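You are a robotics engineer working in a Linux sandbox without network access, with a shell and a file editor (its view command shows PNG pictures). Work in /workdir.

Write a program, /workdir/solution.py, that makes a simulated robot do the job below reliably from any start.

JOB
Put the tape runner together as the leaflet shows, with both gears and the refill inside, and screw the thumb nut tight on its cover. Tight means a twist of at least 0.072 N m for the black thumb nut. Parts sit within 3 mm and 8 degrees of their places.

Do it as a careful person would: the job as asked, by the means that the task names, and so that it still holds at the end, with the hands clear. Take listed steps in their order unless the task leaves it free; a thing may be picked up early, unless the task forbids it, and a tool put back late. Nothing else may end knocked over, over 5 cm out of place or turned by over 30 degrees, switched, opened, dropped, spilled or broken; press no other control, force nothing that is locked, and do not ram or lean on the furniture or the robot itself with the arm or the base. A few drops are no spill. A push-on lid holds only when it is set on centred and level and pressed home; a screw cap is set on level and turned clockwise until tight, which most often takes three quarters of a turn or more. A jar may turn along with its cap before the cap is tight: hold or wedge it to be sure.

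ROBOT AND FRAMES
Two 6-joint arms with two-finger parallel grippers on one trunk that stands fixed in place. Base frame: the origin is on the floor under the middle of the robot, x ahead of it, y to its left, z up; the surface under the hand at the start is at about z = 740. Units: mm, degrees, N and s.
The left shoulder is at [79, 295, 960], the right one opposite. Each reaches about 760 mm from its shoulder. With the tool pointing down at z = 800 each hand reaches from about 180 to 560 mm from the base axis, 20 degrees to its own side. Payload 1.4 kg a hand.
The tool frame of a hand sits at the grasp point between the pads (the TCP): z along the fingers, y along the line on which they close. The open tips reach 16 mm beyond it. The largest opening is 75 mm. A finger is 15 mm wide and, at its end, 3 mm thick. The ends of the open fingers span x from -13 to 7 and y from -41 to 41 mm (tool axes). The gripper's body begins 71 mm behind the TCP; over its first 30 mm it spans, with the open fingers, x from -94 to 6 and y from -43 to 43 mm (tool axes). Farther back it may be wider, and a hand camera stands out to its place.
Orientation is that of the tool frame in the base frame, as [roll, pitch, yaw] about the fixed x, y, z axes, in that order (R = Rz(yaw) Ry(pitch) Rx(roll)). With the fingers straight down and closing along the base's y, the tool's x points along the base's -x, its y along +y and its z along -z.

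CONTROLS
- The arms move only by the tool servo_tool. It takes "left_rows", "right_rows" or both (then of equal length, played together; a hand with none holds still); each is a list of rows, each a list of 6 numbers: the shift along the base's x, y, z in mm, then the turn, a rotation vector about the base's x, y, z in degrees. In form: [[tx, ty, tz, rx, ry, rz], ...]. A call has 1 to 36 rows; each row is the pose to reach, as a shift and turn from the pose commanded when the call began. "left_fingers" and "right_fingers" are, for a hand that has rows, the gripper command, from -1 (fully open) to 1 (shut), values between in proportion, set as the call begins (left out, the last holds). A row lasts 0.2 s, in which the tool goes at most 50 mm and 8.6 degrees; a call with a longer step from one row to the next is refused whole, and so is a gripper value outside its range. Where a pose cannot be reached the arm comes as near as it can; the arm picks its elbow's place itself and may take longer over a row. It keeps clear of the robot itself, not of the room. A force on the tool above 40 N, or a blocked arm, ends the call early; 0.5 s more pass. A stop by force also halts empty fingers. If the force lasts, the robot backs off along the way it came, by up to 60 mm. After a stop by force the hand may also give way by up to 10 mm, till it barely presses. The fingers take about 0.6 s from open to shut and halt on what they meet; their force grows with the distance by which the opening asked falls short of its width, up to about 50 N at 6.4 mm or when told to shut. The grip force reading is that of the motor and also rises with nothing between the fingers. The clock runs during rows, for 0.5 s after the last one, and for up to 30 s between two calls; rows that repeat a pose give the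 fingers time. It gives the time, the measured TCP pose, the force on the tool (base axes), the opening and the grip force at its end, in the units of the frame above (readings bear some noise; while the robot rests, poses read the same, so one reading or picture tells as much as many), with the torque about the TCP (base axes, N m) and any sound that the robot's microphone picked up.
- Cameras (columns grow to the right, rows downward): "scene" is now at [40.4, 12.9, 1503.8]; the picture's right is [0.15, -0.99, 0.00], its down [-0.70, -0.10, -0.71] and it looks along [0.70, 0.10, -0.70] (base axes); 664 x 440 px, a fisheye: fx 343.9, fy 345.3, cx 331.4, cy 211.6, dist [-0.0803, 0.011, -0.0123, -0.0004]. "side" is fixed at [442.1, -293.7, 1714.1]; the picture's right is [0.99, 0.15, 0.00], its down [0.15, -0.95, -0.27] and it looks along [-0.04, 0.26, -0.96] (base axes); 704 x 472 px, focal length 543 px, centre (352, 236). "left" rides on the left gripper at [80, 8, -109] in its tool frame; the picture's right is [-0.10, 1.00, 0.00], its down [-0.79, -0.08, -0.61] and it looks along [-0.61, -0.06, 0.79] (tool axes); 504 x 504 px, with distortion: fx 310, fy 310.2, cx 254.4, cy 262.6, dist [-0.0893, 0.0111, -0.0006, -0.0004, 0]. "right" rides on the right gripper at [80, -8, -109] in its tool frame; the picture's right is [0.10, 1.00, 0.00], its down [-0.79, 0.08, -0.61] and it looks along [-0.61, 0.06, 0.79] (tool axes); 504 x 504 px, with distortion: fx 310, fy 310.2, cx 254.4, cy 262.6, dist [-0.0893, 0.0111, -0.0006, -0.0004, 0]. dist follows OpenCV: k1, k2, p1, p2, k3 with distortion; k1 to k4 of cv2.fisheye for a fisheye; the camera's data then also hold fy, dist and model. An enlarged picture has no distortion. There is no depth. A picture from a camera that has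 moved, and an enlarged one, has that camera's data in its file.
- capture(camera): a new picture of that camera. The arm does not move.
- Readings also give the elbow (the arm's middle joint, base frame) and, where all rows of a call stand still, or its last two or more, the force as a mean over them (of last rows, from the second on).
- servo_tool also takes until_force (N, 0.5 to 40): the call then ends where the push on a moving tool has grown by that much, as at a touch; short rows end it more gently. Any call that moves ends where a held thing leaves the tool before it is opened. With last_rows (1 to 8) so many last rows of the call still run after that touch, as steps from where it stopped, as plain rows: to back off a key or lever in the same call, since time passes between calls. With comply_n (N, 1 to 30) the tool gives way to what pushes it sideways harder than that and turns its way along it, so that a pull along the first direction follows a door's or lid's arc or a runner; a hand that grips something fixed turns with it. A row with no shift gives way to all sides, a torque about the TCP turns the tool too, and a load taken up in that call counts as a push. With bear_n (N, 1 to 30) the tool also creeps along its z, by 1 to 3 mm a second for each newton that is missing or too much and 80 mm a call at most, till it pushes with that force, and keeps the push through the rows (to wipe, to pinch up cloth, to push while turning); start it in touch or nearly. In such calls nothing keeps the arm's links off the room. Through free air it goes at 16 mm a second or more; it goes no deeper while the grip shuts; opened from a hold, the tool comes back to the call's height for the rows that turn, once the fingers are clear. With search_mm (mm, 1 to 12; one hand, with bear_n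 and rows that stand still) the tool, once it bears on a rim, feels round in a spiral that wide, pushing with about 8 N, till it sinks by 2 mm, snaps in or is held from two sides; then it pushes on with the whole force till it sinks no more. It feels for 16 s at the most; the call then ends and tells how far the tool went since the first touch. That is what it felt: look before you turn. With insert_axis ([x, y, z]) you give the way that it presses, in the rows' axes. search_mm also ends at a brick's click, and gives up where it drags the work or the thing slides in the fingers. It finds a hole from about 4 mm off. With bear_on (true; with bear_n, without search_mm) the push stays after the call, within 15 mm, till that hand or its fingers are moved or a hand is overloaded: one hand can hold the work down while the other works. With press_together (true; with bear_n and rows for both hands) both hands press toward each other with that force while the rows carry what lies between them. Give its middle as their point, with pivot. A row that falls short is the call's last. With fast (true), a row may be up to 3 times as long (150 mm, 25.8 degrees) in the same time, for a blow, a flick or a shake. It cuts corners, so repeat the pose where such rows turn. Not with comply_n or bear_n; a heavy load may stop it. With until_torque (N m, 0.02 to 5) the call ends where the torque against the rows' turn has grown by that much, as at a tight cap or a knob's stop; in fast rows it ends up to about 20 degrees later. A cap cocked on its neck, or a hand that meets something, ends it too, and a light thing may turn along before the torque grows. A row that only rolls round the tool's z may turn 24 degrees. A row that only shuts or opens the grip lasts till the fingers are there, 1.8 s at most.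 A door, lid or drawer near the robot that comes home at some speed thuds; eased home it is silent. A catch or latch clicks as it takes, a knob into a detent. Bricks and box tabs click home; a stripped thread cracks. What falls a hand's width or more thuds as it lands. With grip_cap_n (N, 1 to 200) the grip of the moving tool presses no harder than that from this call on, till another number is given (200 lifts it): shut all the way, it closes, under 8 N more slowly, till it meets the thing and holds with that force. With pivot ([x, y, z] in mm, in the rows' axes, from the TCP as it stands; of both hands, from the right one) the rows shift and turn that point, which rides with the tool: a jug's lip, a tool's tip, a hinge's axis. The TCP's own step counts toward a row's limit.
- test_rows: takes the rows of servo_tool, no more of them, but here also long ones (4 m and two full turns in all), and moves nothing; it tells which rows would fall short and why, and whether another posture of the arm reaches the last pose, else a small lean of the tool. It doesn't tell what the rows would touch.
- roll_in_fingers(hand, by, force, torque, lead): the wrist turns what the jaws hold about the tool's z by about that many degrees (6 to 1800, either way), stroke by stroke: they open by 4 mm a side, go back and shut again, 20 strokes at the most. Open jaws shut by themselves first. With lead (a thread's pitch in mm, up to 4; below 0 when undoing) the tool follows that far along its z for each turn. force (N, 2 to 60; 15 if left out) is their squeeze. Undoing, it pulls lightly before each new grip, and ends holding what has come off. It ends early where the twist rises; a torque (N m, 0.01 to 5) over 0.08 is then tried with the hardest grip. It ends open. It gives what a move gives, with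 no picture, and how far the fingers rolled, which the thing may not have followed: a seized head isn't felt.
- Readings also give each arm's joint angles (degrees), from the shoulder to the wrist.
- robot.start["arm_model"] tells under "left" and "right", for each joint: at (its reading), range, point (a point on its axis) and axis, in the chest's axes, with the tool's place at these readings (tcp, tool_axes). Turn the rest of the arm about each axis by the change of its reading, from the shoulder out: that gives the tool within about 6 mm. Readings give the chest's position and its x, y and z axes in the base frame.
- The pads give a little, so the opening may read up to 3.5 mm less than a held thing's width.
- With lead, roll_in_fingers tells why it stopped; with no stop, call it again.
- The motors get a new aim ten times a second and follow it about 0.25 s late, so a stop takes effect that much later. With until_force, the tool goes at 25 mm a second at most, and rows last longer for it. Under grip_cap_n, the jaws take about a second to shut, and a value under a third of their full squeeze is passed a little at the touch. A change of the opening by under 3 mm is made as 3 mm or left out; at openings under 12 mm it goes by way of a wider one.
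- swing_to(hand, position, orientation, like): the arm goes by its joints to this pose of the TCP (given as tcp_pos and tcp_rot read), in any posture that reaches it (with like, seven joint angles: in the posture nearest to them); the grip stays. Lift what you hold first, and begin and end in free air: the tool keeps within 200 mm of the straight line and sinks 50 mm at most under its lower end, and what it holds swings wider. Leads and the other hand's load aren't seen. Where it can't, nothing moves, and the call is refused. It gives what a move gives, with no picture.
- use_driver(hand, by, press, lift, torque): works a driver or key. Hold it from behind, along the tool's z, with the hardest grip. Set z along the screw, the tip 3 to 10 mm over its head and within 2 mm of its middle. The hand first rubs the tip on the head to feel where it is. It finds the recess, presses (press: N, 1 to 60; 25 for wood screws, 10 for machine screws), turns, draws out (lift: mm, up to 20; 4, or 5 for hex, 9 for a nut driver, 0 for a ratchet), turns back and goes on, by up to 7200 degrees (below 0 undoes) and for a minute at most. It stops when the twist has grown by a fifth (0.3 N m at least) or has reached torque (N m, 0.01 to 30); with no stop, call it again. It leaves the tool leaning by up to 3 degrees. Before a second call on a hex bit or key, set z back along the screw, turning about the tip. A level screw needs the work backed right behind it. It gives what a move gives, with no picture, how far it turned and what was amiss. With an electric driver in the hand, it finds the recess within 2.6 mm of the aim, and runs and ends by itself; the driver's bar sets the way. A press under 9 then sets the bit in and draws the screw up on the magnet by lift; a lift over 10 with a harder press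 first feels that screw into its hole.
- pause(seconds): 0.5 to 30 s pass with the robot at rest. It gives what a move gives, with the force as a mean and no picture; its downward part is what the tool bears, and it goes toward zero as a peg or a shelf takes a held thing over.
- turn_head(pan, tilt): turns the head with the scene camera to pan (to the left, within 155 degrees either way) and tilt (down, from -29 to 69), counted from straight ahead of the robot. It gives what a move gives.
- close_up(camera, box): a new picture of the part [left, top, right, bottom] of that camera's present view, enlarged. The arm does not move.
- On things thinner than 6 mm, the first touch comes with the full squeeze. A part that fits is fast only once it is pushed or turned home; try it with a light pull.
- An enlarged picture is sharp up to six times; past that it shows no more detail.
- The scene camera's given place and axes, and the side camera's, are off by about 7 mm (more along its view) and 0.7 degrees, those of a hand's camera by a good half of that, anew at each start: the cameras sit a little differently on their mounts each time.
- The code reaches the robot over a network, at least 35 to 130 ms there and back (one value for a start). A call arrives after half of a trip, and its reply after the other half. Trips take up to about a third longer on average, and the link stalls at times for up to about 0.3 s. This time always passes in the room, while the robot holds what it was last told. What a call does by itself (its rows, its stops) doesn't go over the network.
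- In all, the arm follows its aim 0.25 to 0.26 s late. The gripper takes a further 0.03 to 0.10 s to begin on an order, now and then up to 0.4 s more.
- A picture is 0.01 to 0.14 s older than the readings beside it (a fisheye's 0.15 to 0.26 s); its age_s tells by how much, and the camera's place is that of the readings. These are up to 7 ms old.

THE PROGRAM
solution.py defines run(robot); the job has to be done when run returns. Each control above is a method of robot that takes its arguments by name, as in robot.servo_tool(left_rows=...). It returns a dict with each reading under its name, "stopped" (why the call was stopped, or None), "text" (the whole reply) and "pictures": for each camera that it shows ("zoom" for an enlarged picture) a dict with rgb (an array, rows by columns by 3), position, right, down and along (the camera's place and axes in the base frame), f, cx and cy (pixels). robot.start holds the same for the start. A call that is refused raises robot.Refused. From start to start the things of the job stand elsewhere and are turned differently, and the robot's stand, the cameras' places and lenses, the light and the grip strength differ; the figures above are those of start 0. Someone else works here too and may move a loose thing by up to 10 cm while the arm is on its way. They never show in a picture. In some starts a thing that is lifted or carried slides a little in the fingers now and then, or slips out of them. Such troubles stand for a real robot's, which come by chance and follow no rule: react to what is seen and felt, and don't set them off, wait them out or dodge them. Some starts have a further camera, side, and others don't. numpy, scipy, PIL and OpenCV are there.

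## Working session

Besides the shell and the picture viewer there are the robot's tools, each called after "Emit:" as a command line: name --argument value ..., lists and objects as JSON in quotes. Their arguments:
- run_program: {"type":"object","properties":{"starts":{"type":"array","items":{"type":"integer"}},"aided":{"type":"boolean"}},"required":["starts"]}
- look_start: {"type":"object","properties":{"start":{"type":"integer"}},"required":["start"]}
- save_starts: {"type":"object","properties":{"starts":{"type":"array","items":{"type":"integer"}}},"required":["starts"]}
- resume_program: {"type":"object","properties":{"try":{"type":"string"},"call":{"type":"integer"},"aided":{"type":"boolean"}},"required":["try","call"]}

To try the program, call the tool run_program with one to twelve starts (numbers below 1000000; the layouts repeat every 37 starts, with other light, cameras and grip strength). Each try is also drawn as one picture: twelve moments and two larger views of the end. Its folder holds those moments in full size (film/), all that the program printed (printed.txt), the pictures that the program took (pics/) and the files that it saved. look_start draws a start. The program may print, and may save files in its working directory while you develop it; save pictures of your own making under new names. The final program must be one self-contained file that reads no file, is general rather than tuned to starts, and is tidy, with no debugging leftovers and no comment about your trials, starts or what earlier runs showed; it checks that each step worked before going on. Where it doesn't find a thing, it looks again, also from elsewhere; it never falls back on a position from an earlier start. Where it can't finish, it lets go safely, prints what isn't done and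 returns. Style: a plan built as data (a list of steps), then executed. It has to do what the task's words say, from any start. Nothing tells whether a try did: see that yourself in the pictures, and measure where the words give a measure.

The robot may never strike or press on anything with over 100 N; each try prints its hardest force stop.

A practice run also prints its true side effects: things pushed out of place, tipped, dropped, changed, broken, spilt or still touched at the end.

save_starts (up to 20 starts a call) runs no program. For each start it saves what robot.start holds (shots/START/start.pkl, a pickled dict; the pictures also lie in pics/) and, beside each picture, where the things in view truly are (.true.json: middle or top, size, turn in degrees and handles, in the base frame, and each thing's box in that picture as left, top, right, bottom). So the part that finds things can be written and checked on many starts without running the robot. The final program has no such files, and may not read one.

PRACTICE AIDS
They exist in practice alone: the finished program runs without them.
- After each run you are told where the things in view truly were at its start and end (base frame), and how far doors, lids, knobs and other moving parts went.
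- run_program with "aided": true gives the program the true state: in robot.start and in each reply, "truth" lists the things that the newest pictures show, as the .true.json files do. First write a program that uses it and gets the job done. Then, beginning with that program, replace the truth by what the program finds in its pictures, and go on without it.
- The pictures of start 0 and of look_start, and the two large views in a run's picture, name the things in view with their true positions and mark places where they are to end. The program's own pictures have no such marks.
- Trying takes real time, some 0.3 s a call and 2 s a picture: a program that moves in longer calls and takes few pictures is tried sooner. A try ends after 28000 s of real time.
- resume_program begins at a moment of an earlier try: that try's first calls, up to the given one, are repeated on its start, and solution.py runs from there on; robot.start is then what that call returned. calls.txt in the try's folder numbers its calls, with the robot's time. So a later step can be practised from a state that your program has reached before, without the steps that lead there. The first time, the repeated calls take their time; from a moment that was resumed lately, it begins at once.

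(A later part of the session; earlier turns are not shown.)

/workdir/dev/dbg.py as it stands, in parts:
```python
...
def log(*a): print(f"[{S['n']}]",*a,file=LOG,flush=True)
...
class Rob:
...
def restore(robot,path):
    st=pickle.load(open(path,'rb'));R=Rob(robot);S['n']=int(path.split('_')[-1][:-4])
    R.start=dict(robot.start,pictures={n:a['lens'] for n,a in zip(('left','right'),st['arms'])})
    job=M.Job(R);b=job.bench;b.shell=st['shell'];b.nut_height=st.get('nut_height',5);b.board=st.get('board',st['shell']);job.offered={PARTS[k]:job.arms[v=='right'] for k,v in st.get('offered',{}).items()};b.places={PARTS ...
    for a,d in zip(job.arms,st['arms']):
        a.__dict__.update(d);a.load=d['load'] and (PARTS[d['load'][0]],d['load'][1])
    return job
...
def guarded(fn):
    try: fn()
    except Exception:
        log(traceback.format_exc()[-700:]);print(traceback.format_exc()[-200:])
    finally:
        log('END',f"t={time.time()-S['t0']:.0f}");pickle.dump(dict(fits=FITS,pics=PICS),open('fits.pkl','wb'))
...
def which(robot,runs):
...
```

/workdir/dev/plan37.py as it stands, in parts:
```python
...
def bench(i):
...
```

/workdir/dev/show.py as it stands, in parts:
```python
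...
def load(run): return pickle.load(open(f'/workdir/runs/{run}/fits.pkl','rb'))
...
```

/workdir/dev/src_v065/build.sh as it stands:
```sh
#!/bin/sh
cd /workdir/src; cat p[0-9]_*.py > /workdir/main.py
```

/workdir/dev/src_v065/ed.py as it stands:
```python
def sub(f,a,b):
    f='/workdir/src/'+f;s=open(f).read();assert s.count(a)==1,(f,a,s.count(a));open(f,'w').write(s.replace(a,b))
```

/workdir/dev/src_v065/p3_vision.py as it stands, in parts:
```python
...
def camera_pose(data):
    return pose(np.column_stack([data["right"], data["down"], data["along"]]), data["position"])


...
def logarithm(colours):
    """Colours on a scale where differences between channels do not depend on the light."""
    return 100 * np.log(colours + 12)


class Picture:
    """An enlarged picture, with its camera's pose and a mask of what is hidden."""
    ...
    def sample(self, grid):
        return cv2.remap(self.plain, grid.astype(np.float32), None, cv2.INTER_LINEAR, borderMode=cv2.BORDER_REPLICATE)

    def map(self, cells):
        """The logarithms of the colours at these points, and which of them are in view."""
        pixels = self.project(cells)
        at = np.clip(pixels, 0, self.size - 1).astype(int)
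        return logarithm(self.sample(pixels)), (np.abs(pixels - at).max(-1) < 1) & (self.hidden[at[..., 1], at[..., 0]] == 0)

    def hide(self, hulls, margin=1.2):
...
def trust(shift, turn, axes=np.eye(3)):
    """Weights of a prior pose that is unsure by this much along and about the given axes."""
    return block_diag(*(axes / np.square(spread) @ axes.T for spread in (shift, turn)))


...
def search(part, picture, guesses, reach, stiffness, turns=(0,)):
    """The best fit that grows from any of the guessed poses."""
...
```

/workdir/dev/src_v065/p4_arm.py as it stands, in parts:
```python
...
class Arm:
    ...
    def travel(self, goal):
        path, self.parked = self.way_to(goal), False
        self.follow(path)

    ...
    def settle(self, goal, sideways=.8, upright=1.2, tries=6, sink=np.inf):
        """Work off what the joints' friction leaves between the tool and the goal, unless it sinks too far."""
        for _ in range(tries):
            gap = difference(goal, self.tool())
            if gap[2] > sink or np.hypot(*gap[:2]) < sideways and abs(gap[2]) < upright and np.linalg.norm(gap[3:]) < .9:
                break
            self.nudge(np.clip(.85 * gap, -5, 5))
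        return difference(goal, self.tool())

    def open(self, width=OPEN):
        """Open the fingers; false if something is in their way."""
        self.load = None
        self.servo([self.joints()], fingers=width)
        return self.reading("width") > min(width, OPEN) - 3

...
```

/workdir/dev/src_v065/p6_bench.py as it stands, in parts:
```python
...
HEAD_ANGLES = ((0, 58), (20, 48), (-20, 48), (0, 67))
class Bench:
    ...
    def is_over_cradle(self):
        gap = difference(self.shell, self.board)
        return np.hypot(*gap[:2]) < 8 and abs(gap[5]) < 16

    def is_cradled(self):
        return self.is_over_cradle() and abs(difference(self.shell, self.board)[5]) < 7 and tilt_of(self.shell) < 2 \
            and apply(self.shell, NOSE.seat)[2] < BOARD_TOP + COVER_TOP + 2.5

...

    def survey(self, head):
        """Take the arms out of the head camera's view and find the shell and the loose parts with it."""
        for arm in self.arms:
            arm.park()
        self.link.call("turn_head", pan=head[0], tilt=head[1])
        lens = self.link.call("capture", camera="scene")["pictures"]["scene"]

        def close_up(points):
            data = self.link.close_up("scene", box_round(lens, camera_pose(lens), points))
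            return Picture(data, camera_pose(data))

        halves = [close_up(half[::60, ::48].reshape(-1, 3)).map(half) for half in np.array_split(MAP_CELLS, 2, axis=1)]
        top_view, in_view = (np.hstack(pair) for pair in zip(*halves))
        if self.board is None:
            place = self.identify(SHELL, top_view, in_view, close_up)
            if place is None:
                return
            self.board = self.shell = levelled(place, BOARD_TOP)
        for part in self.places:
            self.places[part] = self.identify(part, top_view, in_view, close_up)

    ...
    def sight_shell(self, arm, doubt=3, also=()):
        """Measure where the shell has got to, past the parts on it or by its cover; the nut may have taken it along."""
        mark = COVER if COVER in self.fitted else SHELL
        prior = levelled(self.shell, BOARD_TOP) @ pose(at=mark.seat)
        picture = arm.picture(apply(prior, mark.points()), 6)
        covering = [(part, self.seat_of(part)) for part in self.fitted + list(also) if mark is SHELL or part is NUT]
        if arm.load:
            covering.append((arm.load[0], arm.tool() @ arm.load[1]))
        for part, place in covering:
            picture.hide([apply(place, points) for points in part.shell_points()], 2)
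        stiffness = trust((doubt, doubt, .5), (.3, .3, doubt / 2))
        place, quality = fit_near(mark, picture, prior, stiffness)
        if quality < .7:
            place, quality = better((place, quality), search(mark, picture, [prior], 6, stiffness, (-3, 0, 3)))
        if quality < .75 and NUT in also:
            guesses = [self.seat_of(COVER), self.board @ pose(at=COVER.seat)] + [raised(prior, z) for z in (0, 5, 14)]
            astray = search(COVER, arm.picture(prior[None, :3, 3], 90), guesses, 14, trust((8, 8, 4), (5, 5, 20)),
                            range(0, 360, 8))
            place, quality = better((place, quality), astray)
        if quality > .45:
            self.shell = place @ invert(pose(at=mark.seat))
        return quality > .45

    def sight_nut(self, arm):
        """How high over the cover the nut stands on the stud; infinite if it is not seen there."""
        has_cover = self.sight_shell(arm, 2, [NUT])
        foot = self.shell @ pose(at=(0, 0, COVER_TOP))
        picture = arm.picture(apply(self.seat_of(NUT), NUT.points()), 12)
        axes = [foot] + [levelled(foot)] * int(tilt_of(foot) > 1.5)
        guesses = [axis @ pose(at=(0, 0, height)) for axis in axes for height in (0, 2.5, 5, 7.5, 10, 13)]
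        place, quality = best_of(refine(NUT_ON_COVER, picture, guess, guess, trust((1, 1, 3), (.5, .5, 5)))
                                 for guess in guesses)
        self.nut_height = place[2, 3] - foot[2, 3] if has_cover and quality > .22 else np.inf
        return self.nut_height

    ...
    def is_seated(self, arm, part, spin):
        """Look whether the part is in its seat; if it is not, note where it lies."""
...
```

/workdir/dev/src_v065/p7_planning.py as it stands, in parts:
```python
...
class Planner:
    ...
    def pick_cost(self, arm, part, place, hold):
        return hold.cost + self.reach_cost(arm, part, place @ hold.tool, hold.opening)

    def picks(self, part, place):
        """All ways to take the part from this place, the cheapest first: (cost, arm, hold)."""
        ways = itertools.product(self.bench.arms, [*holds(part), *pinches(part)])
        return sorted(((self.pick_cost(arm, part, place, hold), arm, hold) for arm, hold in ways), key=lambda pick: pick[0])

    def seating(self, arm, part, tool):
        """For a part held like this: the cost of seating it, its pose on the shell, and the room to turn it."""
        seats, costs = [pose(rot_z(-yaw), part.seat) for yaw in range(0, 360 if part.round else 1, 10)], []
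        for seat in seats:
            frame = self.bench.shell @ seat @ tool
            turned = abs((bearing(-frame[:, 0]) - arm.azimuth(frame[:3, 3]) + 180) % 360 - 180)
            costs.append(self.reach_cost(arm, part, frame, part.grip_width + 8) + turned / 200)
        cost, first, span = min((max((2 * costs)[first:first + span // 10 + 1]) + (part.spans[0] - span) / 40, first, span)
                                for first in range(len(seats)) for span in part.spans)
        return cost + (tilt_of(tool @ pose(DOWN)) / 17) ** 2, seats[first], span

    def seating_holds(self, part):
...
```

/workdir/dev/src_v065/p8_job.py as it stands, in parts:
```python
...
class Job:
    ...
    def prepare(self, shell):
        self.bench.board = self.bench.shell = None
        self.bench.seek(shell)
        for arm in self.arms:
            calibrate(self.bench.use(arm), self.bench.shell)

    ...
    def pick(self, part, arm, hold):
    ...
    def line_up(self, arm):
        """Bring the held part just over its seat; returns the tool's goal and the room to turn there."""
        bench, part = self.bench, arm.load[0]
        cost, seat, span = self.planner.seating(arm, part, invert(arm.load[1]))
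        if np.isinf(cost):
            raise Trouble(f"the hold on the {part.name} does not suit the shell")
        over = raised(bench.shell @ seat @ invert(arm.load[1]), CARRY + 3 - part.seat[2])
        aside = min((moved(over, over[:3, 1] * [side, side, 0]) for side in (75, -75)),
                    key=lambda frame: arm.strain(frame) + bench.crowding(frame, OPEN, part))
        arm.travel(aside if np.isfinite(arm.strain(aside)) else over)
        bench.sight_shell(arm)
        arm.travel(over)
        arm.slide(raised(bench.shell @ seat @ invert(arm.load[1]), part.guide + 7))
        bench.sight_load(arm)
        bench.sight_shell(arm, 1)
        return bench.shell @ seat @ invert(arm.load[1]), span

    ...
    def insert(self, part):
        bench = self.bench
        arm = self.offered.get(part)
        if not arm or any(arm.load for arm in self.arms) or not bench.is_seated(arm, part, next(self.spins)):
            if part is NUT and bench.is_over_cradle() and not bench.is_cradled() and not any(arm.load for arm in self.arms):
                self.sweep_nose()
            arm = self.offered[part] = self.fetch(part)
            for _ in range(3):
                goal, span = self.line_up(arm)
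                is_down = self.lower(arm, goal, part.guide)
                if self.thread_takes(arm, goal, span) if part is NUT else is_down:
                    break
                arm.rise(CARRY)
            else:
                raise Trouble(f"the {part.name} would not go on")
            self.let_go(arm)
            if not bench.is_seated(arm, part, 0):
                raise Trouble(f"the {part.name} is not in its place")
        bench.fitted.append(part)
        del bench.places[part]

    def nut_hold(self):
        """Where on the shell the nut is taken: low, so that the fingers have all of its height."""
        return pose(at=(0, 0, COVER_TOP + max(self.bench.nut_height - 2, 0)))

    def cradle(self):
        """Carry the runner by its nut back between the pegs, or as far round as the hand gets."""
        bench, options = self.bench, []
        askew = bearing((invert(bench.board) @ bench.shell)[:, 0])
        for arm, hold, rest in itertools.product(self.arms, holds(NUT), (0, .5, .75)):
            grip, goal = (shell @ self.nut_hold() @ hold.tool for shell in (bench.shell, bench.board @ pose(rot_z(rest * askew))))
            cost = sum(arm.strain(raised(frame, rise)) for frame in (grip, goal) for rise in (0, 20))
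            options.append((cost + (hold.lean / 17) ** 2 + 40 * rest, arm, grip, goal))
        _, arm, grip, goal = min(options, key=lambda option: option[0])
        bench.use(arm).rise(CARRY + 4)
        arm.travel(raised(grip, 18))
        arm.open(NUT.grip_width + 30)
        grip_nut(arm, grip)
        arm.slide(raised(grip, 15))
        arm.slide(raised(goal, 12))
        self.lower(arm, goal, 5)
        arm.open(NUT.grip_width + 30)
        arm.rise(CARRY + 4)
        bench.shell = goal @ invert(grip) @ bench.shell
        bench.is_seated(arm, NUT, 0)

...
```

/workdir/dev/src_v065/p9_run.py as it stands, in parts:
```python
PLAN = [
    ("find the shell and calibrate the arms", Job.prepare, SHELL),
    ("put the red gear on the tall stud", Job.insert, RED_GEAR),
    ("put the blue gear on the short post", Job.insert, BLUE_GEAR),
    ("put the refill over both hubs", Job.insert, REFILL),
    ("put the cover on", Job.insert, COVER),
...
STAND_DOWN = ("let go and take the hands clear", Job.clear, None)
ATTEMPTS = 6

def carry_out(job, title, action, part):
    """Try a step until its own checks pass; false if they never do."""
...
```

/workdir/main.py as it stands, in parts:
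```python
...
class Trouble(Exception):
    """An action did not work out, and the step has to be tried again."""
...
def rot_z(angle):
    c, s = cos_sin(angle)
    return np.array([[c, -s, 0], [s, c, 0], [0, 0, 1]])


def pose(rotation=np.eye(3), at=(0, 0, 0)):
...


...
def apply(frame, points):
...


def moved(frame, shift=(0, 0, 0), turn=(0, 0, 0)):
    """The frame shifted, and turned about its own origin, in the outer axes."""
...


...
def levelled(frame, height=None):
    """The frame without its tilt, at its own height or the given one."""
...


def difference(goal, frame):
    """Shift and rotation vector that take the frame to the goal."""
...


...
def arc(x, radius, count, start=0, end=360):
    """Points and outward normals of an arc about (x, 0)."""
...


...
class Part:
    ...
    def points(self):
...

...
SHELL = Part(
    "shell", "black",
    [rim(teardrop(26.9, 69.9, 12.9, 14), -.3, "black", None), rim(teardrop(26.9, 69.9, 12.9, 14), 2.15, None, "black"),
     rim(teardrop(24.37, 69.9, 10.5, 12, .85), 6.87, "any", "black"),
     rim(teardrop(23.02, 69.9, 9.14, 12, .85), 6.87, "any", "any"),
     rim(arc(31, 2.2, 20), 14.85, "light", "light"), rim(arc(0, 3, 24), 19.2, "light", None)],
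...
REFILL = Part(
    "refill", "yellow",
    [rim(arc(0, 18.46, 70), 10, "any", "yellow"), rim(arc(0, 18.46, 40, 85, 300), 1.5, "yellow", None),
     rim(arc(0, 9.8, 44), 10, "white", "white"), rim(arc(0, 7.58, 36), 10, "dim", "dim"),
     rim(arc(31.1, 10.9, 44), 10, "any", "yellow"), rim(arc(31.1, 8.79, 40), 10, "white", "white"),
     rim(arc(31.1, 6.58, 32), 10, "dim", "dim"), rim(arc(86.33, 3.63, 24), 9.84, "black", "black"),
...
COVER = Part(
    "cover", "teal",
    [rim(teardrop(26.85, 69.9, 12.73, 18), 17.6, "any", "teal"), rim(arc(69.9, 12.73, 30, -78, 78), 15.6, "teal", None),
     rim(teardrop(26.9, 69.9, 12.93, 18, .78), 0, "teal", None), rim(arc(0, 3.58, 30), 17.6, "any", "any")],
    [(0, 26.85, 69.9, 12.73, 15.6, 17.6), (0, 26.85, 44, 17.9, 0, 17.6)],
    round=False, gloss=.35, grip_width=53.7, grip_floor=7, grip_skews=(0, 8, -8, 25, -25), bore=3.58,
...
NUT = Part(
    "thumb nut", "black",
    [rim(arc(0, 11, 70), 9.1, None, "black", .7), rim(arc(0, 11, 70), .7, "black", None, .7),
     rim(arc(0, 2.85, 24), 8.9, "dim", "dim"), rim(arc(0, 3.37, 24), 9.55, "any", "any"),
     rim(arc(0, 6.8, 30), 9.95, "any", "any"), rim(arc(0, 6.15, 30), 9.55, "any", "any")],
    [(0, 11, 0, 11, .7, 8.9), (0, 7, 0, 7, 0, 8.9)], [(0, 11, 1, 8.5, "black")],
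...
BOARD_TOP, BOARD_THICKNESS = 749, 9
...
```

```bash
cd /workdir/src; python3 - <<'E'
from ed import sub
sub('p6_bench.py','''    def survey(self, head):
        """Take the arms out of the head camera's view and find the shell and the loose parts with it."""
        for arm in self.arms:
''','''    def look_with_head(self, head):
        """Take the arms out of the head camera's view; returns a function that gives close-ups of points."""
        for arm in self.arms:
''')
sub('p6_bench.py','''            return Picture(data, camera_pose(data))

        halves''','''            return Picture(data, camera_pose(data))

        return close_up

    def survey(self, head):
        """Find the shell and the loose parts with the head camera."""
        close_up = self.look_with_head(head)
        halves''')
sub('p6_bench.py','''    def sight_nut(self, arm):
''','''    def has_shell_moved(self):
        """Seek the shell all round its cradle with the head camera, and note its place if that is a new one."""
        mark = COVER if COVER in self.fitted else SHELL
        cradled = self.board @ pose(at=mark.seat)
        surround = apply(cradled, np.c_[arc(0, 170, 8)[:, :2], np.zeros(8)])
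        stiffness = trust((50, 50, .3), (.3, .3, 50))
        for head in HEAD_ANGLES:
            close_up = self.look_with_head(head)
            rough = search(mark, close_up(surround), [cradled], 110, stiffness, range(0, 360, 8))[0]
            rough = levelled(rough, cradled[2, 3])
            place, quality = search(mark, close_up(apply(rough, mark.points() * 1.3)), [rough], 12, stiffness, (-6, 0, 6))
            if quality > .4:
                gap = difference(levelled(place, BOARD_TOP), self.shell)
                if np.hypot(*gap[:2]) < 6 and abs(gap[5]) < 5:
                    return False
                self.shell = levelled(place, BOARD_TOP)
                return True
        raise Trouble("the shell is not in sight")

    def sight_nut(self, arm):
''')
sub('p8_job.py','''        bench.sight_shell(arm)
        arm.travel(over)
''','''        if not bench.sight_shell(arm) and bench.has_shell_moved():
            raise Trouble("the shell has been moved")
        arm.travel(over)
''')
sub('p9_run.py','ATTEMPTS = 6','ATTEMPTS = 10')
sub('p3_vision.py','''        return logarithm(self.sample(pixels)), (np.abs(pixels - at).max(-1) < 1) & (self.hidden[at[..., 1], at[..., 0]] == 0)
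''','''        in_view = (np.abs(pixels - at).max(-1) < 1) & (self.hidden[at[..., 1], at[..., 0]] == 0)
        return logarithm(self.sample(pixels)), in_view
''')
sub('p4_arm.py','''            if gap[2] > sink or np.hypot(*gap[:2]) < sideways and abs(gap[2]) < upright and np.linalg.norm(gap[3:]) < .9:
''','''            is_there = np.hypot(*gap[:2]) < sideways and abs(gap[2]) < upright and np.linalg.norm(gap[3:]) < .9
            if is_there or gap[2] > sink:
''')
sub('p7_planning.py','''        return sorted(((self.pick_cost(arm, part, place, hold), arm, hold) for arm, hold in ways), key=lambda pick: pick[0])
''','''        picks = [(self.pick_cost(arm, part, place, hold), arm, hold) for arm, hold in ways]
        return sorted(picks, key=lambda pick: pick[0])
''')
sub('p7_planning.py','''        cost, first, span = min((max((2 * costs)[first:first + span // 10 + 1]) + (part.spans[0] - span) / 40, first, span)
                                for first in range(len(seats)) for span in part.spans)
''','''        cost, first, span = min(
            (max((2 * costs)[first:first + span // 10 + 1]) + (part.spans[0] - span) / 40, first, span)
            for first in range(len(seats)) for span in part.spans)
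''')
sub('p8_job.py','''        arm = self.offered.get(part)
        if not arm or any(arm.load for arm in self.arms) or not bench.is_seated(arm, part, next(self.spins)):
            if part is NUT and bench.is_over_cradle() and not bench.is_cradled() and not any(arm.load for arm in self.arms):
''','''        arm, is_laden = self.offered.get(part), any(arm.load for arm in self.arms)
        if not arm or is_laden or not bench.is_seated(arm, part, next(self.spins)):
            if part is NUT and bench.is_over_cradle() and not bench.is_cradled() and not is_laden:
''')
sub('p8_job.py','''            grip, goal = (shell @ self.nut_hold() @ hold.tool for shell in (bench.shell, bench.board @ pose(rot_z(rest * askew))))
''','''            grip = bench.shell @ self.nut_hold() @ hold.tool
            goal = bench.board @ pose(rot_z(rest * askew)) @ self.nut_hold() @ hold.tool
''')
E
sh build.sh; cd ..; awk 'length>120 {print FNR": "$0}' main.py; python3 -c "import main"; python3 -m pyflakes main.py 2>&1 | head; sed -n 120,200p dev/dbg.py
cat > solution.py <<'E'
import sys; sys.path.insert(0,'/workdir/dev')
from dbg import *
def run(robot):
    def go():
        R=Rob(robot);job=M.Job(R);b=job.bench
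        job.prepare(M.SHELL)
        for k,step in enumerate(M.PLAN[1:]):
            if k<5:
                log('SAME?',b.has_shell_moved())
                b.shell=M.moved(b.shell,[(30,-20,0),(-15,40,0),(0,-45,0),(25,25,0),(-10,-30,0)][k],(0,0,(25,-30,50,15,-20)[k]))
            if not M.carry_out(job,*step): break
        M.carry_out(job,*M.STAND_DOWN)
    guarded(go)
E
```

```text
1039:             place, quality = search(mark, close_up(apply(rough, mark.points() * 1.3)), [rough], 12, stiffness, (-6, 0, 6))
python3.13: No module named pyflakes
    return h
M.Bench.sight_nut=sight_nut
wrap(M.Screwing,'twist',after=lambda r,s,*a:log(f'    twist {r:.3f} {a or ""} at {s.turned:.0f}',M.difference(s.arm.tool(),s.aim)[:3],s.arm.reading('width'),s.arm.reading('ft_force')))
wrap(M.Screwing,'resists',after=lambda r,s,g,fr,lasting:r and log(f'  TIGHT friction {fr:.3f}'))
wrap(M.Screwing,'__init__',after=lambda r,s,b,arm,aim,span:log('  SCREW',arm.name,span,f'lean {M.tilt_of(aim@M.pose(M.DOWN)):.0f}'))
wrap(M.Job,'thread_takes',after=lambda r,*a:log('  TAKES',r))
def auto(robot,runs,steps=1,attempts=3):
    """Resume from whichever saved state of these runs has the robot's present time."""
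    import glob
    found=[]
    for r in runs:
        for d in glob.glob(f'/workdir/runs/{r}*'):
            if not os.path.exists(d+'/calls.txt'): continue
            times={int(l.split()[0]):float(l.split()[1]) for l in open(d+'/calls.txt') if l[0].isdigit()}
            for f in glob.glob(d+'/state_*.pkl'):
                n=int(f.split('_')[-1][:-4])
                if n in times: found.append((abs(times[n]-robot.start['time_s']),f))
    f=min(found)[1];st=pickle.load(open(f,'rb'));first=1+len(st['fitted'])
    log('RESUME',f,min(found)[0]);resume(robot,f,first,first+steps,attempts)
_fo=M.Arm.follow
def follow(s,w,*a,**k):
    try: return _fo(s,w,*a,**k)
    except M.Trouble:
        log('   follow gap',M.difference(s.tool(w[-1]),s.tool()),s.reading('ft_force'));raise
M.Arm.follow=follow
def hard_only(robot):
    """Calibrate, then only get the awkward parts to a good place."""
    def free(job,part):
        for _ in range(4):
            job.locate(part);pl=job.planner
            if pl.picks(part,job.bench.places[part])[0][0]<2: log('EASY',part.name);return
            arm,hold,_=job.approach(part);job.pick(part,arm,hold);job.lay_down(arm)
    def go():
        job=M.Job(Rob(robot));M.ATTEMPTS=4
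        M.carry_out(job,*M.PLAN[0])
        for p in (M.BLUE_GEAR,M.REFILL,M.COVER):
            pl=job.bench.places[p]
            if pl is None or M.tilt_of(pl)>4 or job.planner.picks(p,pl)[0][0]>2 or job.bench.beyond_board(pl[:3,3]).max()>0:
                M.carry_out(job,'free '+p.name,free,p)
    guarded(go)
def hard_resume(robot,path,parts,tries=3):
    def go():
        job=restore(robot,path);pl=job.planner
        def free(job,part):
            for _ in range(tries):
                job.locate(part)
                if pl.picks(part,job.bench.places[part])[0][0]<2: log('EASY',part.name);return
                arm,hold,_=job.approach(part);job.pick(part,arm,hold);job.lay_down(arm)
        M.ATTEMPTS=2
        for p in parts: M.carry_out(job,'free',free,p)
    guarded(go)
def which(robot,runs):
    import glob
    found=[]
    for r in runs:
        for d in glob.glob(f'/workdir/runs/{r}*'):
            if not os.path.exists(d+'/calls.txt'): continue
            times={int(l.split()[0]):float(l.split()[1]) for l in open(d+'/calls.txt') if l[0].isdigit()}
            for f in glob.glob(d+'/state_*.pkl'):
                n=int(f.split('_')[-1][:-4])
                if n in times: found.append((abs(times[n]-robot.start['time_s']),f))
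    log('RESUME',min(found));return min(found)[1]
wrap(M.Arm,'open',after=lambda r,s,w=75:(r or log('  BLOCKED',w,s.reading('width')), abs(w-s.reading('width'))>1.5 and log('  open',w,s.reading('width'))))
```

Emit:
run_program --starts '[300,303]' --aided true

```text
start 300: the program ran to its end; ended at 528 s after 382 calls; force stops 0; side effects: none; picture: runs/066_start300/film.png
truly, at the start (base frame, mm): large red gear middle [416.0, 164.0, 756.0], turned -86.0 degrees; small blue gear middle [388.0, 13.0, 756.0], turned -145.0 degrees; tape refill middle [556.0, 297.0, 754.0], turned 114.0 degrees; teal runner cover middle [622.0, -13.0, 758.0], turned -110.0 degrees; black thumb nut middle [538.0, -35.0, 754.0], turned 10.0 degrees; runner parts board middle [495.0, 80.0, 747.0], turned -90.0 degrees; grey runner shell middle [530.0, 76.0, 762.0], turned -90.0 degrees
truly, at the end (base frame, mm): large red gear middle [532.0, 104.0, 758.0], turned -19.0 degrees; small blue gear middle [531.0, 73.0, 758.0], turned -66.0 degrees; tape refill middle [532.0, 69.0, 760.0], turned -90.0 degrees; teal runner cover middle [622.0, -13.0, 758.0], turned -110.0 degrees; black thumb nut middle [538.0, -35.0, 754.0], turned 10.0 degrees; red foam heart middle [637.0, -489.0, 754.0], turned -90.0 degrees; foam sticker f middle [640.0, -423.0, 754.0], turned -90.0 degrees; foam sticker o middle [640.0, -555.0, 754.0], turned -90.0 degrees
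Trying to put the red gear on the tall stud: the red gear is not where it was seen.
Trying to put the red gear on the tall stud: the shell has been moved.
Trying to put the blue gear on the short post: the shell has been moved.
Trying to put the refill over both hubs: the shell has been moved.
.has_shell_moved())
                ~~~~~~~~~~~~~~~~~^^
  File "/workdir/main.py", line 1046, in has_shell_moved
    raise Trouble("the shell is not in sight")
main.Trouble: the shell is not in sight

start 303: the program ran to its end; ended at 598 s after 424 calls; force stops 0; side effects: none; picture: runs/066_start303/film.png
truly, at the start (base frame, mm): large red gear middle [407.0, 15.0, 756.0], turned 177.0 degrees; small blue gear middle [318.0, -60.0, 756.0], turned -4.0 degrees; tape refill middle [564.0, 206.0, 754.0], turned 130.0 degrees; teal runner cover middle [588.0, 44.0, 755.0], turned -92.0 degrees; black thumb nut middle [394.0, 110.0, 754.0], turned 87.0 degrees; runner parts board middle [445.0, 80.0, 747.0], turned -90.0 degrees; grey runner shell middle [480.0, 76.0, 762.0], turned -90.0 degrees
truly, at the end (base frame, mm): large red gear middle [481.0, 104.0, 758.0], turned 146.0 degrees; small blue gear middle [481.0, 74.0, 758.0], turned -93.0 degrees; tape refill middle [481.0, 69.0, 760.0], turned -90.0 degrees; teal runner cover middle [588.0, 44.0, 755.0], turned -92.0 degrees; black thumb nut middle [394.0, 110.0, 754.0], turned 87.0 degrees; red foam heart middle [587.0, -489.0, 754.0], turned -90.0 degrees; foam sticker f middle [590.0, -423.0, 754.0], turned -90.0 degrees; foam sticker o middle [590.0, -555.0, 754.0], turned -90.0 degrees
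Trying to put the red gear on the tall stud: the shell has been moved.
Trying to put the blue gear on the short post: the shell has been moved.
Trying to put the refill over both hubs: the shell has been moved.
.has_shell_moved())
                ~~~~~~~~~~~~~~~~~^^
  File "/workdir/main.py", line 1046, in has_shell_moved
    raise Trouble("the shell is not in sight")
main.Trouble: the shell is not in sight
```

```bash
cd /workdir; grep -hE "has_shell_moved|SAME" runs/066_start30[03]/dbg.txt | cut -c1-170
```

```text
[85]   has_shell_moved shell q=0.79 [528.4 114.4 749. ] yaw -90.2 tilt 0.0 
[86]   has_shell_moved shell q=0.75 [528.3 114.2 749. ] yaw -90.2 tilt 0.1 
[86] SAME? False
[123]   has_shell_moved shell q=0.79 [528.4 114.4 749. ] yaw -90.2 tilt 0.0 
[124]   has_shell_moved shell q=0.76 [528.3 114.2 749. ] yaw -90.2 tilt 0.1 
[186]   has_shell_moved shell q=0.80 [528.8 113.7 749. ] yaw -90.4 tilt 0.0 
[187]   has_shell_moved shell q=0.75 [528.7 113.6 749. ] yaw -90.4 tilt 0.1 
[187] SAME? False
[215]   has_shell_moved shell q=0.80 [528.8 113.7 749. ] yaw -90.4 tilt 0.0 
[216]   has_shell_moved shell q=0.76 [528.7 113.6 749. ] yaw -90.4 tilt 0.1 
[269]   has_shell_moved shell q=0.74 [529.4 114.1 749. ] yaw -90.6 tilt 0.0 
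[270]   has_shell_moved shell q=0.74 [529.3 114.  749. ] yaw -90.6 tilt 0.1 
[270] SAME? False
[317]   has_shell_moved shell q=0.75 [529.4 114.  749. ] yaw -90.6 tilt 0.0 
[318]   has_shell_moved shell q=0.74 [529.3 114.  749. ] yaw -90.6 tilt 0.1 
[369]   has_shell_moved shell q=0.36 [529.5 106.  749. ] yaw -88.6 tilt 0.0 
[370]   has_shell_moved shell q=0.31 [529.4 106.4 749. ] yaw -88.8 tilt 0.0 
[373]   has_shell_moved shell q=0.38 [525.1 102.5 749. ] yaw -89.1 tilt 0.0 
[374]   has_shell_moved shell q=0.39 [525.1 104.1 749. ] yaw -89.5 tilt 0.0 
[377]   has_shell_moved shell q=0.32 [630.9  24.9 749. ] yaw -102.1 tilt 0.0 
[378]   has_shell_moved shell q=0.27 [630.7  24.4 749. ] yaw -102.3 tilt 0.0 
[381]   has_shell_moved shell q=0.41 [531.5 105.2 749. ] yaw -88.6 tilt 0.0 
[382]   has_shell_moved shell q=0.39 [532. 105. 749.] yaw -89.3 tilt 0.0 
    log('SAME?',b.has_shell_moved())
  File "/workdir/main.py", line 1046, in has_shell_moved
[90]   has_shell_moved shell q=0.74 [464.7  94.6 749. ] yaw -90.2 tilt 0.1 
[91]   has_shell_moved shell q=0.66 [464.6  94.5 749. ] yaw -90.1 tilt 0.1 
[91] SAME? False
[120]   has_shell_moved shell q=0.73 [464.7  94.6 749. ] yaw -90.2 tilt 0.1 
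[121]   has_shell_moved shell q=0.64 [464.6  94.7 749. ] yaw -90.1 tilt 0.1 
[185]   has_shell_moved shell q=0.69 [465.8  94.9 749. ] yaw -90.9 tilt 0.1 
[186]   has_shell_moved shell q=0.64 [465.7  94.9 749. ] yaw -90.8 tilt 0.1 
[186] SAME? False
[238]   has_shell_moved shell q=0.69 [465.8  94.9 749. ] yaw -91.0 tilt 0.1 
[239]   has_shell_moved shell q=0.64 [465.7  94.9 749. ] yaw -90.8 tilt 0.1 
[302]   has_shell_moved shell q=0.67 [465.8  95.1 749. ] yaw -90.5 tilt 0.1 
[303]   has_shell_moved shell q=0.63 [465.6  95.9 749. ] yaw -90.2 tilt 0.1 
[303] SAME? False
[352]   has_shell_moved shell q=0.67 [465.8  95.1 749. ] yaw -90.6 tilt 0.1 
[353]   has_shell_moved shell q=0.63 [465.6  95.9 749. ] yaw -90.2 tilt 0.1 
[411]   has_shell_moved shell q=0.34 [575.8  62.9 749. ] yaw -89.0 tilt 0.0 
[412]   has_shell_moved shell q=0.32 [575.9  63.1 749. ] yaw -88.9 tilt 0.0 
[415]   has_shell_moved shell q=0.37 [580.7  61.3 749. ] yaw -89.0 tilt 0.0 
[416]   has_shell_moved shell q=0.35 [580.6  61.1 749. ] yaw -88.6 tilt 0.0 
[419]   has_shell_moved shell q=0.36 [575.   65.3 749. ] yaw -89.5 tilt 0.0 
[420]   has_shell_moved shell q=0.31 [575.   65.2 749. ] yaw -89.4 tilt 0.0 
[423]   has_shell_moved shell q=0.33 [574.9  63.4 749. ] yaw -88.9 tilt 0.0 
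[424]   has_shell_moved shell q=0.30 [574.9  63.3 749. ] yaw -88.8 tilt 0.0 
    log('SAME?',b.has_shell_moved())
  File "/workdir/main.py", line 1046, in has_shell_moved
```

```bash
cd /workdir/src; python3 - <<'E'
from ed import sub
sub('p6_bench.py','''        """Seek the shell all round its cradle with the head camera, and note its place if that is a new one."""
        mark = COVER if COVER in self.fitted else SHELL
''','''        """Seek the shell, or what covers it, all round its cradle with the head camera, and note a new place."""
        mark = next((part for part in (COVER, REFILL) if part in self.fitted), SHELL)
''')
sub('p6_bench.py','''            place, quality = search(mark, close_up(apply(rough, mark.points() * 1.3)), [rough], 12, stiffness, (-6, 0, 6))
''','''            picture = close_up(apply(rough, mark.points() * 1.3))
            place, quality = search(mark, picture, [rough], 12, stiffness, (-6, 0, 6))
''')
sub('p6_bench.py','''            if quality > .4:
                gap = difference(levelled(place, BOARD_TOP), self.shell)
''','''            if quality > .45:
                gap = difference(levelled(place, BOARD_TOP), self.shell)
''')
E
sh build.sh; cd ..; awk 'length>120 {print FNR": "$0}' main.py; ls runs/066_start30[03]/state*
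cat > solution.py <<'E'
import sys; sys.path.insert(0,'/workdir/dev')
from dbg import *
def run(robot):
    def go():
        job=restore(robot,which(robot,['066']));b=job.bench
        for k,step in enumerate(M.PLAN[1:]):
            if k<3: continue
            if k<5:
                log('SAME?',b.has_shell_moved())
                b.shell=M.moved(b.shell,[(30,-20,0),(-15,40,0),(0,-45,0),(25,25,0),(-10,-30,0)][k],(0,0,(25,-30,50,15,-20)[k]))
            if not M.carry_out(job,*step): break
        M.carry_out(job,*M.STAND_DOWN)
    guarded(go)
E
```

```text
runs/066_start300/state_180.pkl
runs/066_start300/state_264.pkl
runs/066_start300/state_364.pkl
runs/066_start303/state_180.pkl
runs/066_start303/state_296.pkl
runs/066_start303/state_405.pkl
```

Emit:
resume_program --try "066_start300" --call 364 --aided true

```text
start 300: the program ran to its end; ended at 1227 s after 502 calls; force stops 0; side effects: none; picture: runs/067_start300/film.png
truly, at the start (base frame, mm): large red gear middle [416.0, 164.0, 756.0], turned -86.0 degrees; small blue gear middle [388.0, 13.0, 756.0], turned -145.0 degrees; tape refill middle [556.0, 297.0, 754.0], turned 114.0 degrees; teal runner cover middle [622.0, -13.0, 758.0], turned -110.0 degrees; black thumb nut middle [538.0, -35.0, 754.0], turned 10.0 degrees; runner parts board middle [495.0, 80.0, 747.0], turned -90.0 degrees; grey runner shell middle [530.0, 76.0, 762.0], turned -90.0 degrees
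truly, at the end (base frame, mm): large red gear middle [532.0, 103.0, 758.0], turned -21.0 degrees; small blue gear middle [530.0, 72.0, 758.0], turned -70.0 degrees; tape refill middle [530.0, 68.0, 760.0], turned -93.0 degrees; teal runner cover middle [530.0, 76.0, 760.0], turned -91.0 degrees; black thumb nut middle [531.0, 103.0, 774.0], turned 46.0 degrees; red foam heart middle [637.0, -489.0, 754.0], turned -90.0 degrees; foam sticker f middle [640.0, -423.0, 754.0], turned -90.0 degrees; foam sticker o middle [640.0, -555.0, 754.0], turned -90.0 degrees
Trying to put the cover on: the fingers missed the cover.
Trying to put the cover on: the shell has been moved.
Trying to start the thumb nut on the stud: the shell has been moved.
```

Emit:
resume_program --try "066_start303" --call 405 --aided true

```text
start 303: the program ran to its end; ended at 1231 s after 432 calls; force stops 0; side effects: none; picture: runs/068_start303/film.png
truly, at the start (base frame, mm): large red gear middle [407.0, 15.0, 756.0], turned 177.0 degrees; small blue gear middle [318.0, -60.0, 756.0], turned -4.0 degrees; tape refill middle [564.0, 206.0, 754.0], turned 130.0 degrees; teal runner cover middle [588.0, 44.0, 755.0], turned -92.0 degrees; black thumb nut middle [394.0, 110.0, 754.0], turned 87.0 degrees; runner parts board middle [445.0, 80.0, 747.0], turned -90.0 degrees; grey runner shell middle [480.0, 76.0, 762.0], turned -90.0 degrees
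truly, at the end (base frame, mm): large red gear middle [482.0, 99.0, 758.0], turned 143.0 degrees; small blue gear middle [481.0, 68.0, 758.0], turned -95.0 degrees; tape refill middle [480.0, 64.0, 760.0], turned -93.0 degrees; teal runner cover middle [481.0, 72.0, 760.0], turned -91.0 degrees; black thumb nut middle [482.0, 99.0, 774.0], turned 129.0 degrees; red foam heart middle [587.0, -489.0, 754.0], turned -90.0 degrees; foam sticker f middle [590.0, -423.0, 754.0], turned -90.0 degrees; foam sticker o middle [590.0, -555.0, 754.0], turned -90.0 degrees
Trying to put the cover on: the shell has been moved.
Trying to start the thumb nut on the stud: the shell has been moved.
```

```bash
cd /workdir; ls runs/068_start303 runs/068_start303/film; grep -hE "has_shell_moved|SAME" runs/06[78]_start30[03]/dbg.txt | cut -c1-120; ls shots/0 shots/0/pics; python3 -c "
import json
d=json.load(open('shots/0/pics/000_scene.true.json'));print(json.dumps(d)[:3000])"
```

```text
runs/068_start303:
calls.txt
dbg.txt
film
film.png
fits.pkl
pics
printed.txt
solution.py
state_532.pkl
state_616.pkl
state_834.pkl

runs/068_start303/film:
00_0s.png
01_38s.png
02_92s.png
03_135s.png
04_219s.png
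05_310s.png
06_478s.png
07_647s.png
08_761s.png
09_892s.png
10_1105s.png
11_1231s.png
[369]   has_shell_moved refill q=0.98 [531.1 114.5 754.2] yaw -90.2 tilt 0.0 | true mid-est [ 1.  -9.8  0.8] yaw -90.0 t
[370]   has_shell_moved refill q=0.99 [531.1 114.5 754.2] yaw -90.2 tilt 0.0 | true mid-est [ 1.1 -9.7  0.8] yaw -90.0 t
[370] SAME? False
[458]   has_shell_moved refill q=0.99 [531.1 114.5 754.2] yaw -90.2 tilt 0.0 | true mid-est [ 1.  -9.8  0.8] yaw -90.0 t
[459]   has_shell_moved refill q=0.99 [531.1 114.5 754.2] yaw -90.2 tilt 0.0 | true mid-est [ 1.1 -9.7  0.8] yaw -90.0 t
[519]   has_shell_moved cover q=0.80 [528.4 113.1 751.2] yaw -89.6 tilt 0.0 | true mid-est [ 1.4 -9.3 -0. ] yaw -90.0 ti
[520]   has_shell_moved cover q=0.76 [528.5 113.  751.2] yaw -89.6 tilt 0.0 | true mid-est [ 1.3 -9.2 -0. ] yaw -90.0 ti
[520] SAME? False
[571]   has_shell_moved cover q=0.80 [528.4 113.1 751.2] yaw -89.6 tilt 0.0 | true mid-est [ 1.4 -9.3 -0. ] yaw -90.0 ti
[572]   has_shell_moved cover q=0.76 [528.5 113.  751.2] yaw -89.6 tilt 0.0 | true mid-est [ 1.3 -9.2 -0. ] yaw -90.0 ti
[411]   has_shell_moved refill q=0.90 [465.7  95.4 754.2] yaw -90.1 tilt 0.0 | true mid-est [15.4  9.4  0.8] yaw -90.0 t
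[412]   has_shell_moved refill q=0.87 [465.6  95.3 754.2] yaw -90.1 tilt 0.0 | true mid-est [15.4  9.5  0.8] yaw -90.0 t
[412] SAME? False
[478]   has_shell_moved refill q=0.91 [465.7  95.4 754.2] yaw -90.1 tilt 0.0 | true mid-est [15.3  9.4  0.8] yaw -90.0 t
[479]   has_shell_moved refill q=0.87 [465.6  95.3 754.2] yaw -90.1 tilt 0.0 | true mid-est [15.4  9.5  0.8] yaw -90.0 t
[537]   has_shell_moved cover q=0.74 [465.2  96.4 751.2] yaw -90.2 tilt 0.0 | true mid-est [14.9  8.5  0. ] yaw -90.0 ti
[538]   has_shell_moved cover q=0.72 [465.1  96.3 751.2] yaw -90.1 tilt 0.0 | true mid-est [14.9  8.5  0. ] yaw -90.0 ti
[538] SAME? False
[559]   has_shell_moved cover q=0.74 [465.2  96.4 751.2] yaw -90.2 tilt 0.0 | true mid-est [14.9  8.5  0. ] yaw -90.0 ti
[560]   has_shell_moved cover q=0.71 [465.1  96.3 751.2] yaw -90.1 tilt 0.0 | true mid-est [14.9  8.5  0. ] yaw -90.0 ti
shots/0:
pics
start.pkl

shots/0/pics:
000_left.json
000_left.png
000_left.true.json
000_right.json
000_right.png
000_right.true.json
000_scene.json
000_scene.png
000_scene.true.json
000_side.json
000_side.png
000_side.true.json
{"time_s": 0.0, "things": [{"name": "large red gear", "centre": [368.0, 25.0, 756.0], "size": [37.0, 37.0, 14.0], "yaw": -95.0, "tilt": 0, "foot_top_z": [749.0, 763.0], "box": [337, 335, 355, 350]}, {"name": "small blue gear", "centre": [534.0, -192.0, 756.0], "size": [23.0, 23.0, 14.0], "yaw": 167.0, "tilt": 0, "foot_top_z": [749.0, 763.0]}, {"name": "tape refill", "centre": [367.0, 210.0, 754.0], "size": [109.0, 38.0, 10.0], "yaw": -31.0, "tilt": 0, "foot_top_z": [749.0, 759.0], "box": [249, 314, 287, 350]}, {"name": "teal runner cover", "centre": [621.0, 55.0, 757.0], "size": [110.0, 54.0, 18.0], "yaw": -71.0, "tilt": 13, "foot_top_z": [738.0, 777.0], "box": [325, 248, 365, 268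]}, {"name": "black thumb nut", "centre": [300.0, 65.0, 754.0], "size": [22.0, 22.0, 10.0], "yaw": -96.0, "tilt": 0, "foot_top_z": [749.0, 759.0], "box": [319, 361, 329, 370]}, {"name": "grey runner shell", "centre": [462.0, 75.0, 762.0], "size": [110.0, 54.0, 27.0], "yaw": -45.0, "tilt": 0, "foot_top_z": [749.0, 776.0], "box": [310, 294, 348, 322]}, {"name": "runner parts board", "centre": [435.0, 53.0, 747.0], "size": [500.0, 260.0, 15.0], "yaw": -45.0, "tilt": 0, "foot_top_z": [740.0, 755.0], "box": [220, 240, 411, 406]}, {"name": "tape runner leaflet", "centre": [609.0, 308.0, 873.0], "size": [420.0, 193.0, 265.0], "yaw": -48.0, "tilt": 0, "foot_top_z": [740.0, 1005.0], "box": [177, 142, 336, 307]}]}
```

View /workdir/runs/068_start303/film.png

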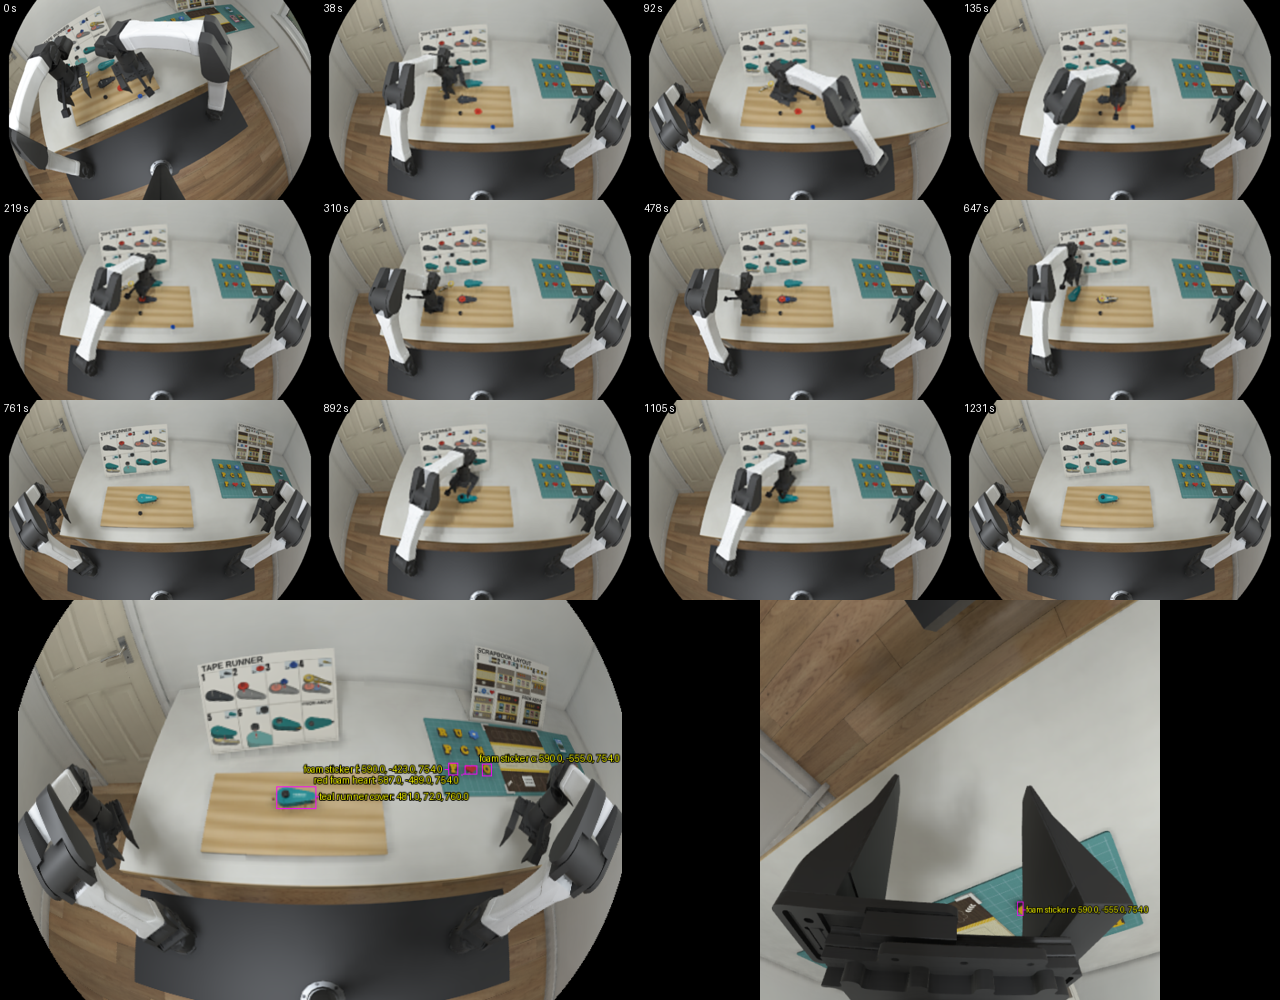

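```bash
cd /workdir; python3 - <<'E'
import ast,re,collections
src=open('main.py').read();t=ast.parse(src)
names=collections.Counter(re.findall(r'[A-Za-z_]\w*',src))
defs=set()
for n in ast.walk(t):
    if isinstance(n,(ast.FunctionDef,ast.ClassDef)): defs.add(n.name)
    if isinstance(n,ast.Name) and isinstance(n.ctx,ast.Store): defs.add(n.id)
    if isinstance(n,ast.Attribute) and isinstance(n.ctx,ast.Store): defs.add(n.attr)
    if isinstance(n,ast.alias): defs.add(n.asname or n.name)
    if isinstance(n,ast.arg): defs.add(n.arg)
print('once:',[d for d in defs if names[d]<2])
for f in ast.walk(t):
    if isinstance(f,ast.FunctionDef):
        st={n.id for n in ast.walk(f) if isinstance(n,ast.Name) and isinstance(n.ctx,ast.Store)}|{a.arg for a in f.args.args}
        ld={n.id for n in ast.walk(f) if isinstance(n,ast.Name) and isinstance(n.ctx,ast.Load)}
        u=st-ld-{'_','self'}
        if u: print(f.name,u)
E
grep -nE "open\(|import os|pickle|truth|print" main.py | grep -vE "arm\.open|\)\.open|def open"; cp -r src dev/src_v069; cp main.py solution.py
```

```text
once: ['run']
1635:            print(f"Trying to {title}: {trouble}.")
1639:            print(f"Getting the hands up: {trouble}.")
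1649:        print("Not done: " + "; ".join(title for title, _, _ in undone) + ".")
1651:        print("The tape runner is together and its thumb nut is tight.")
```

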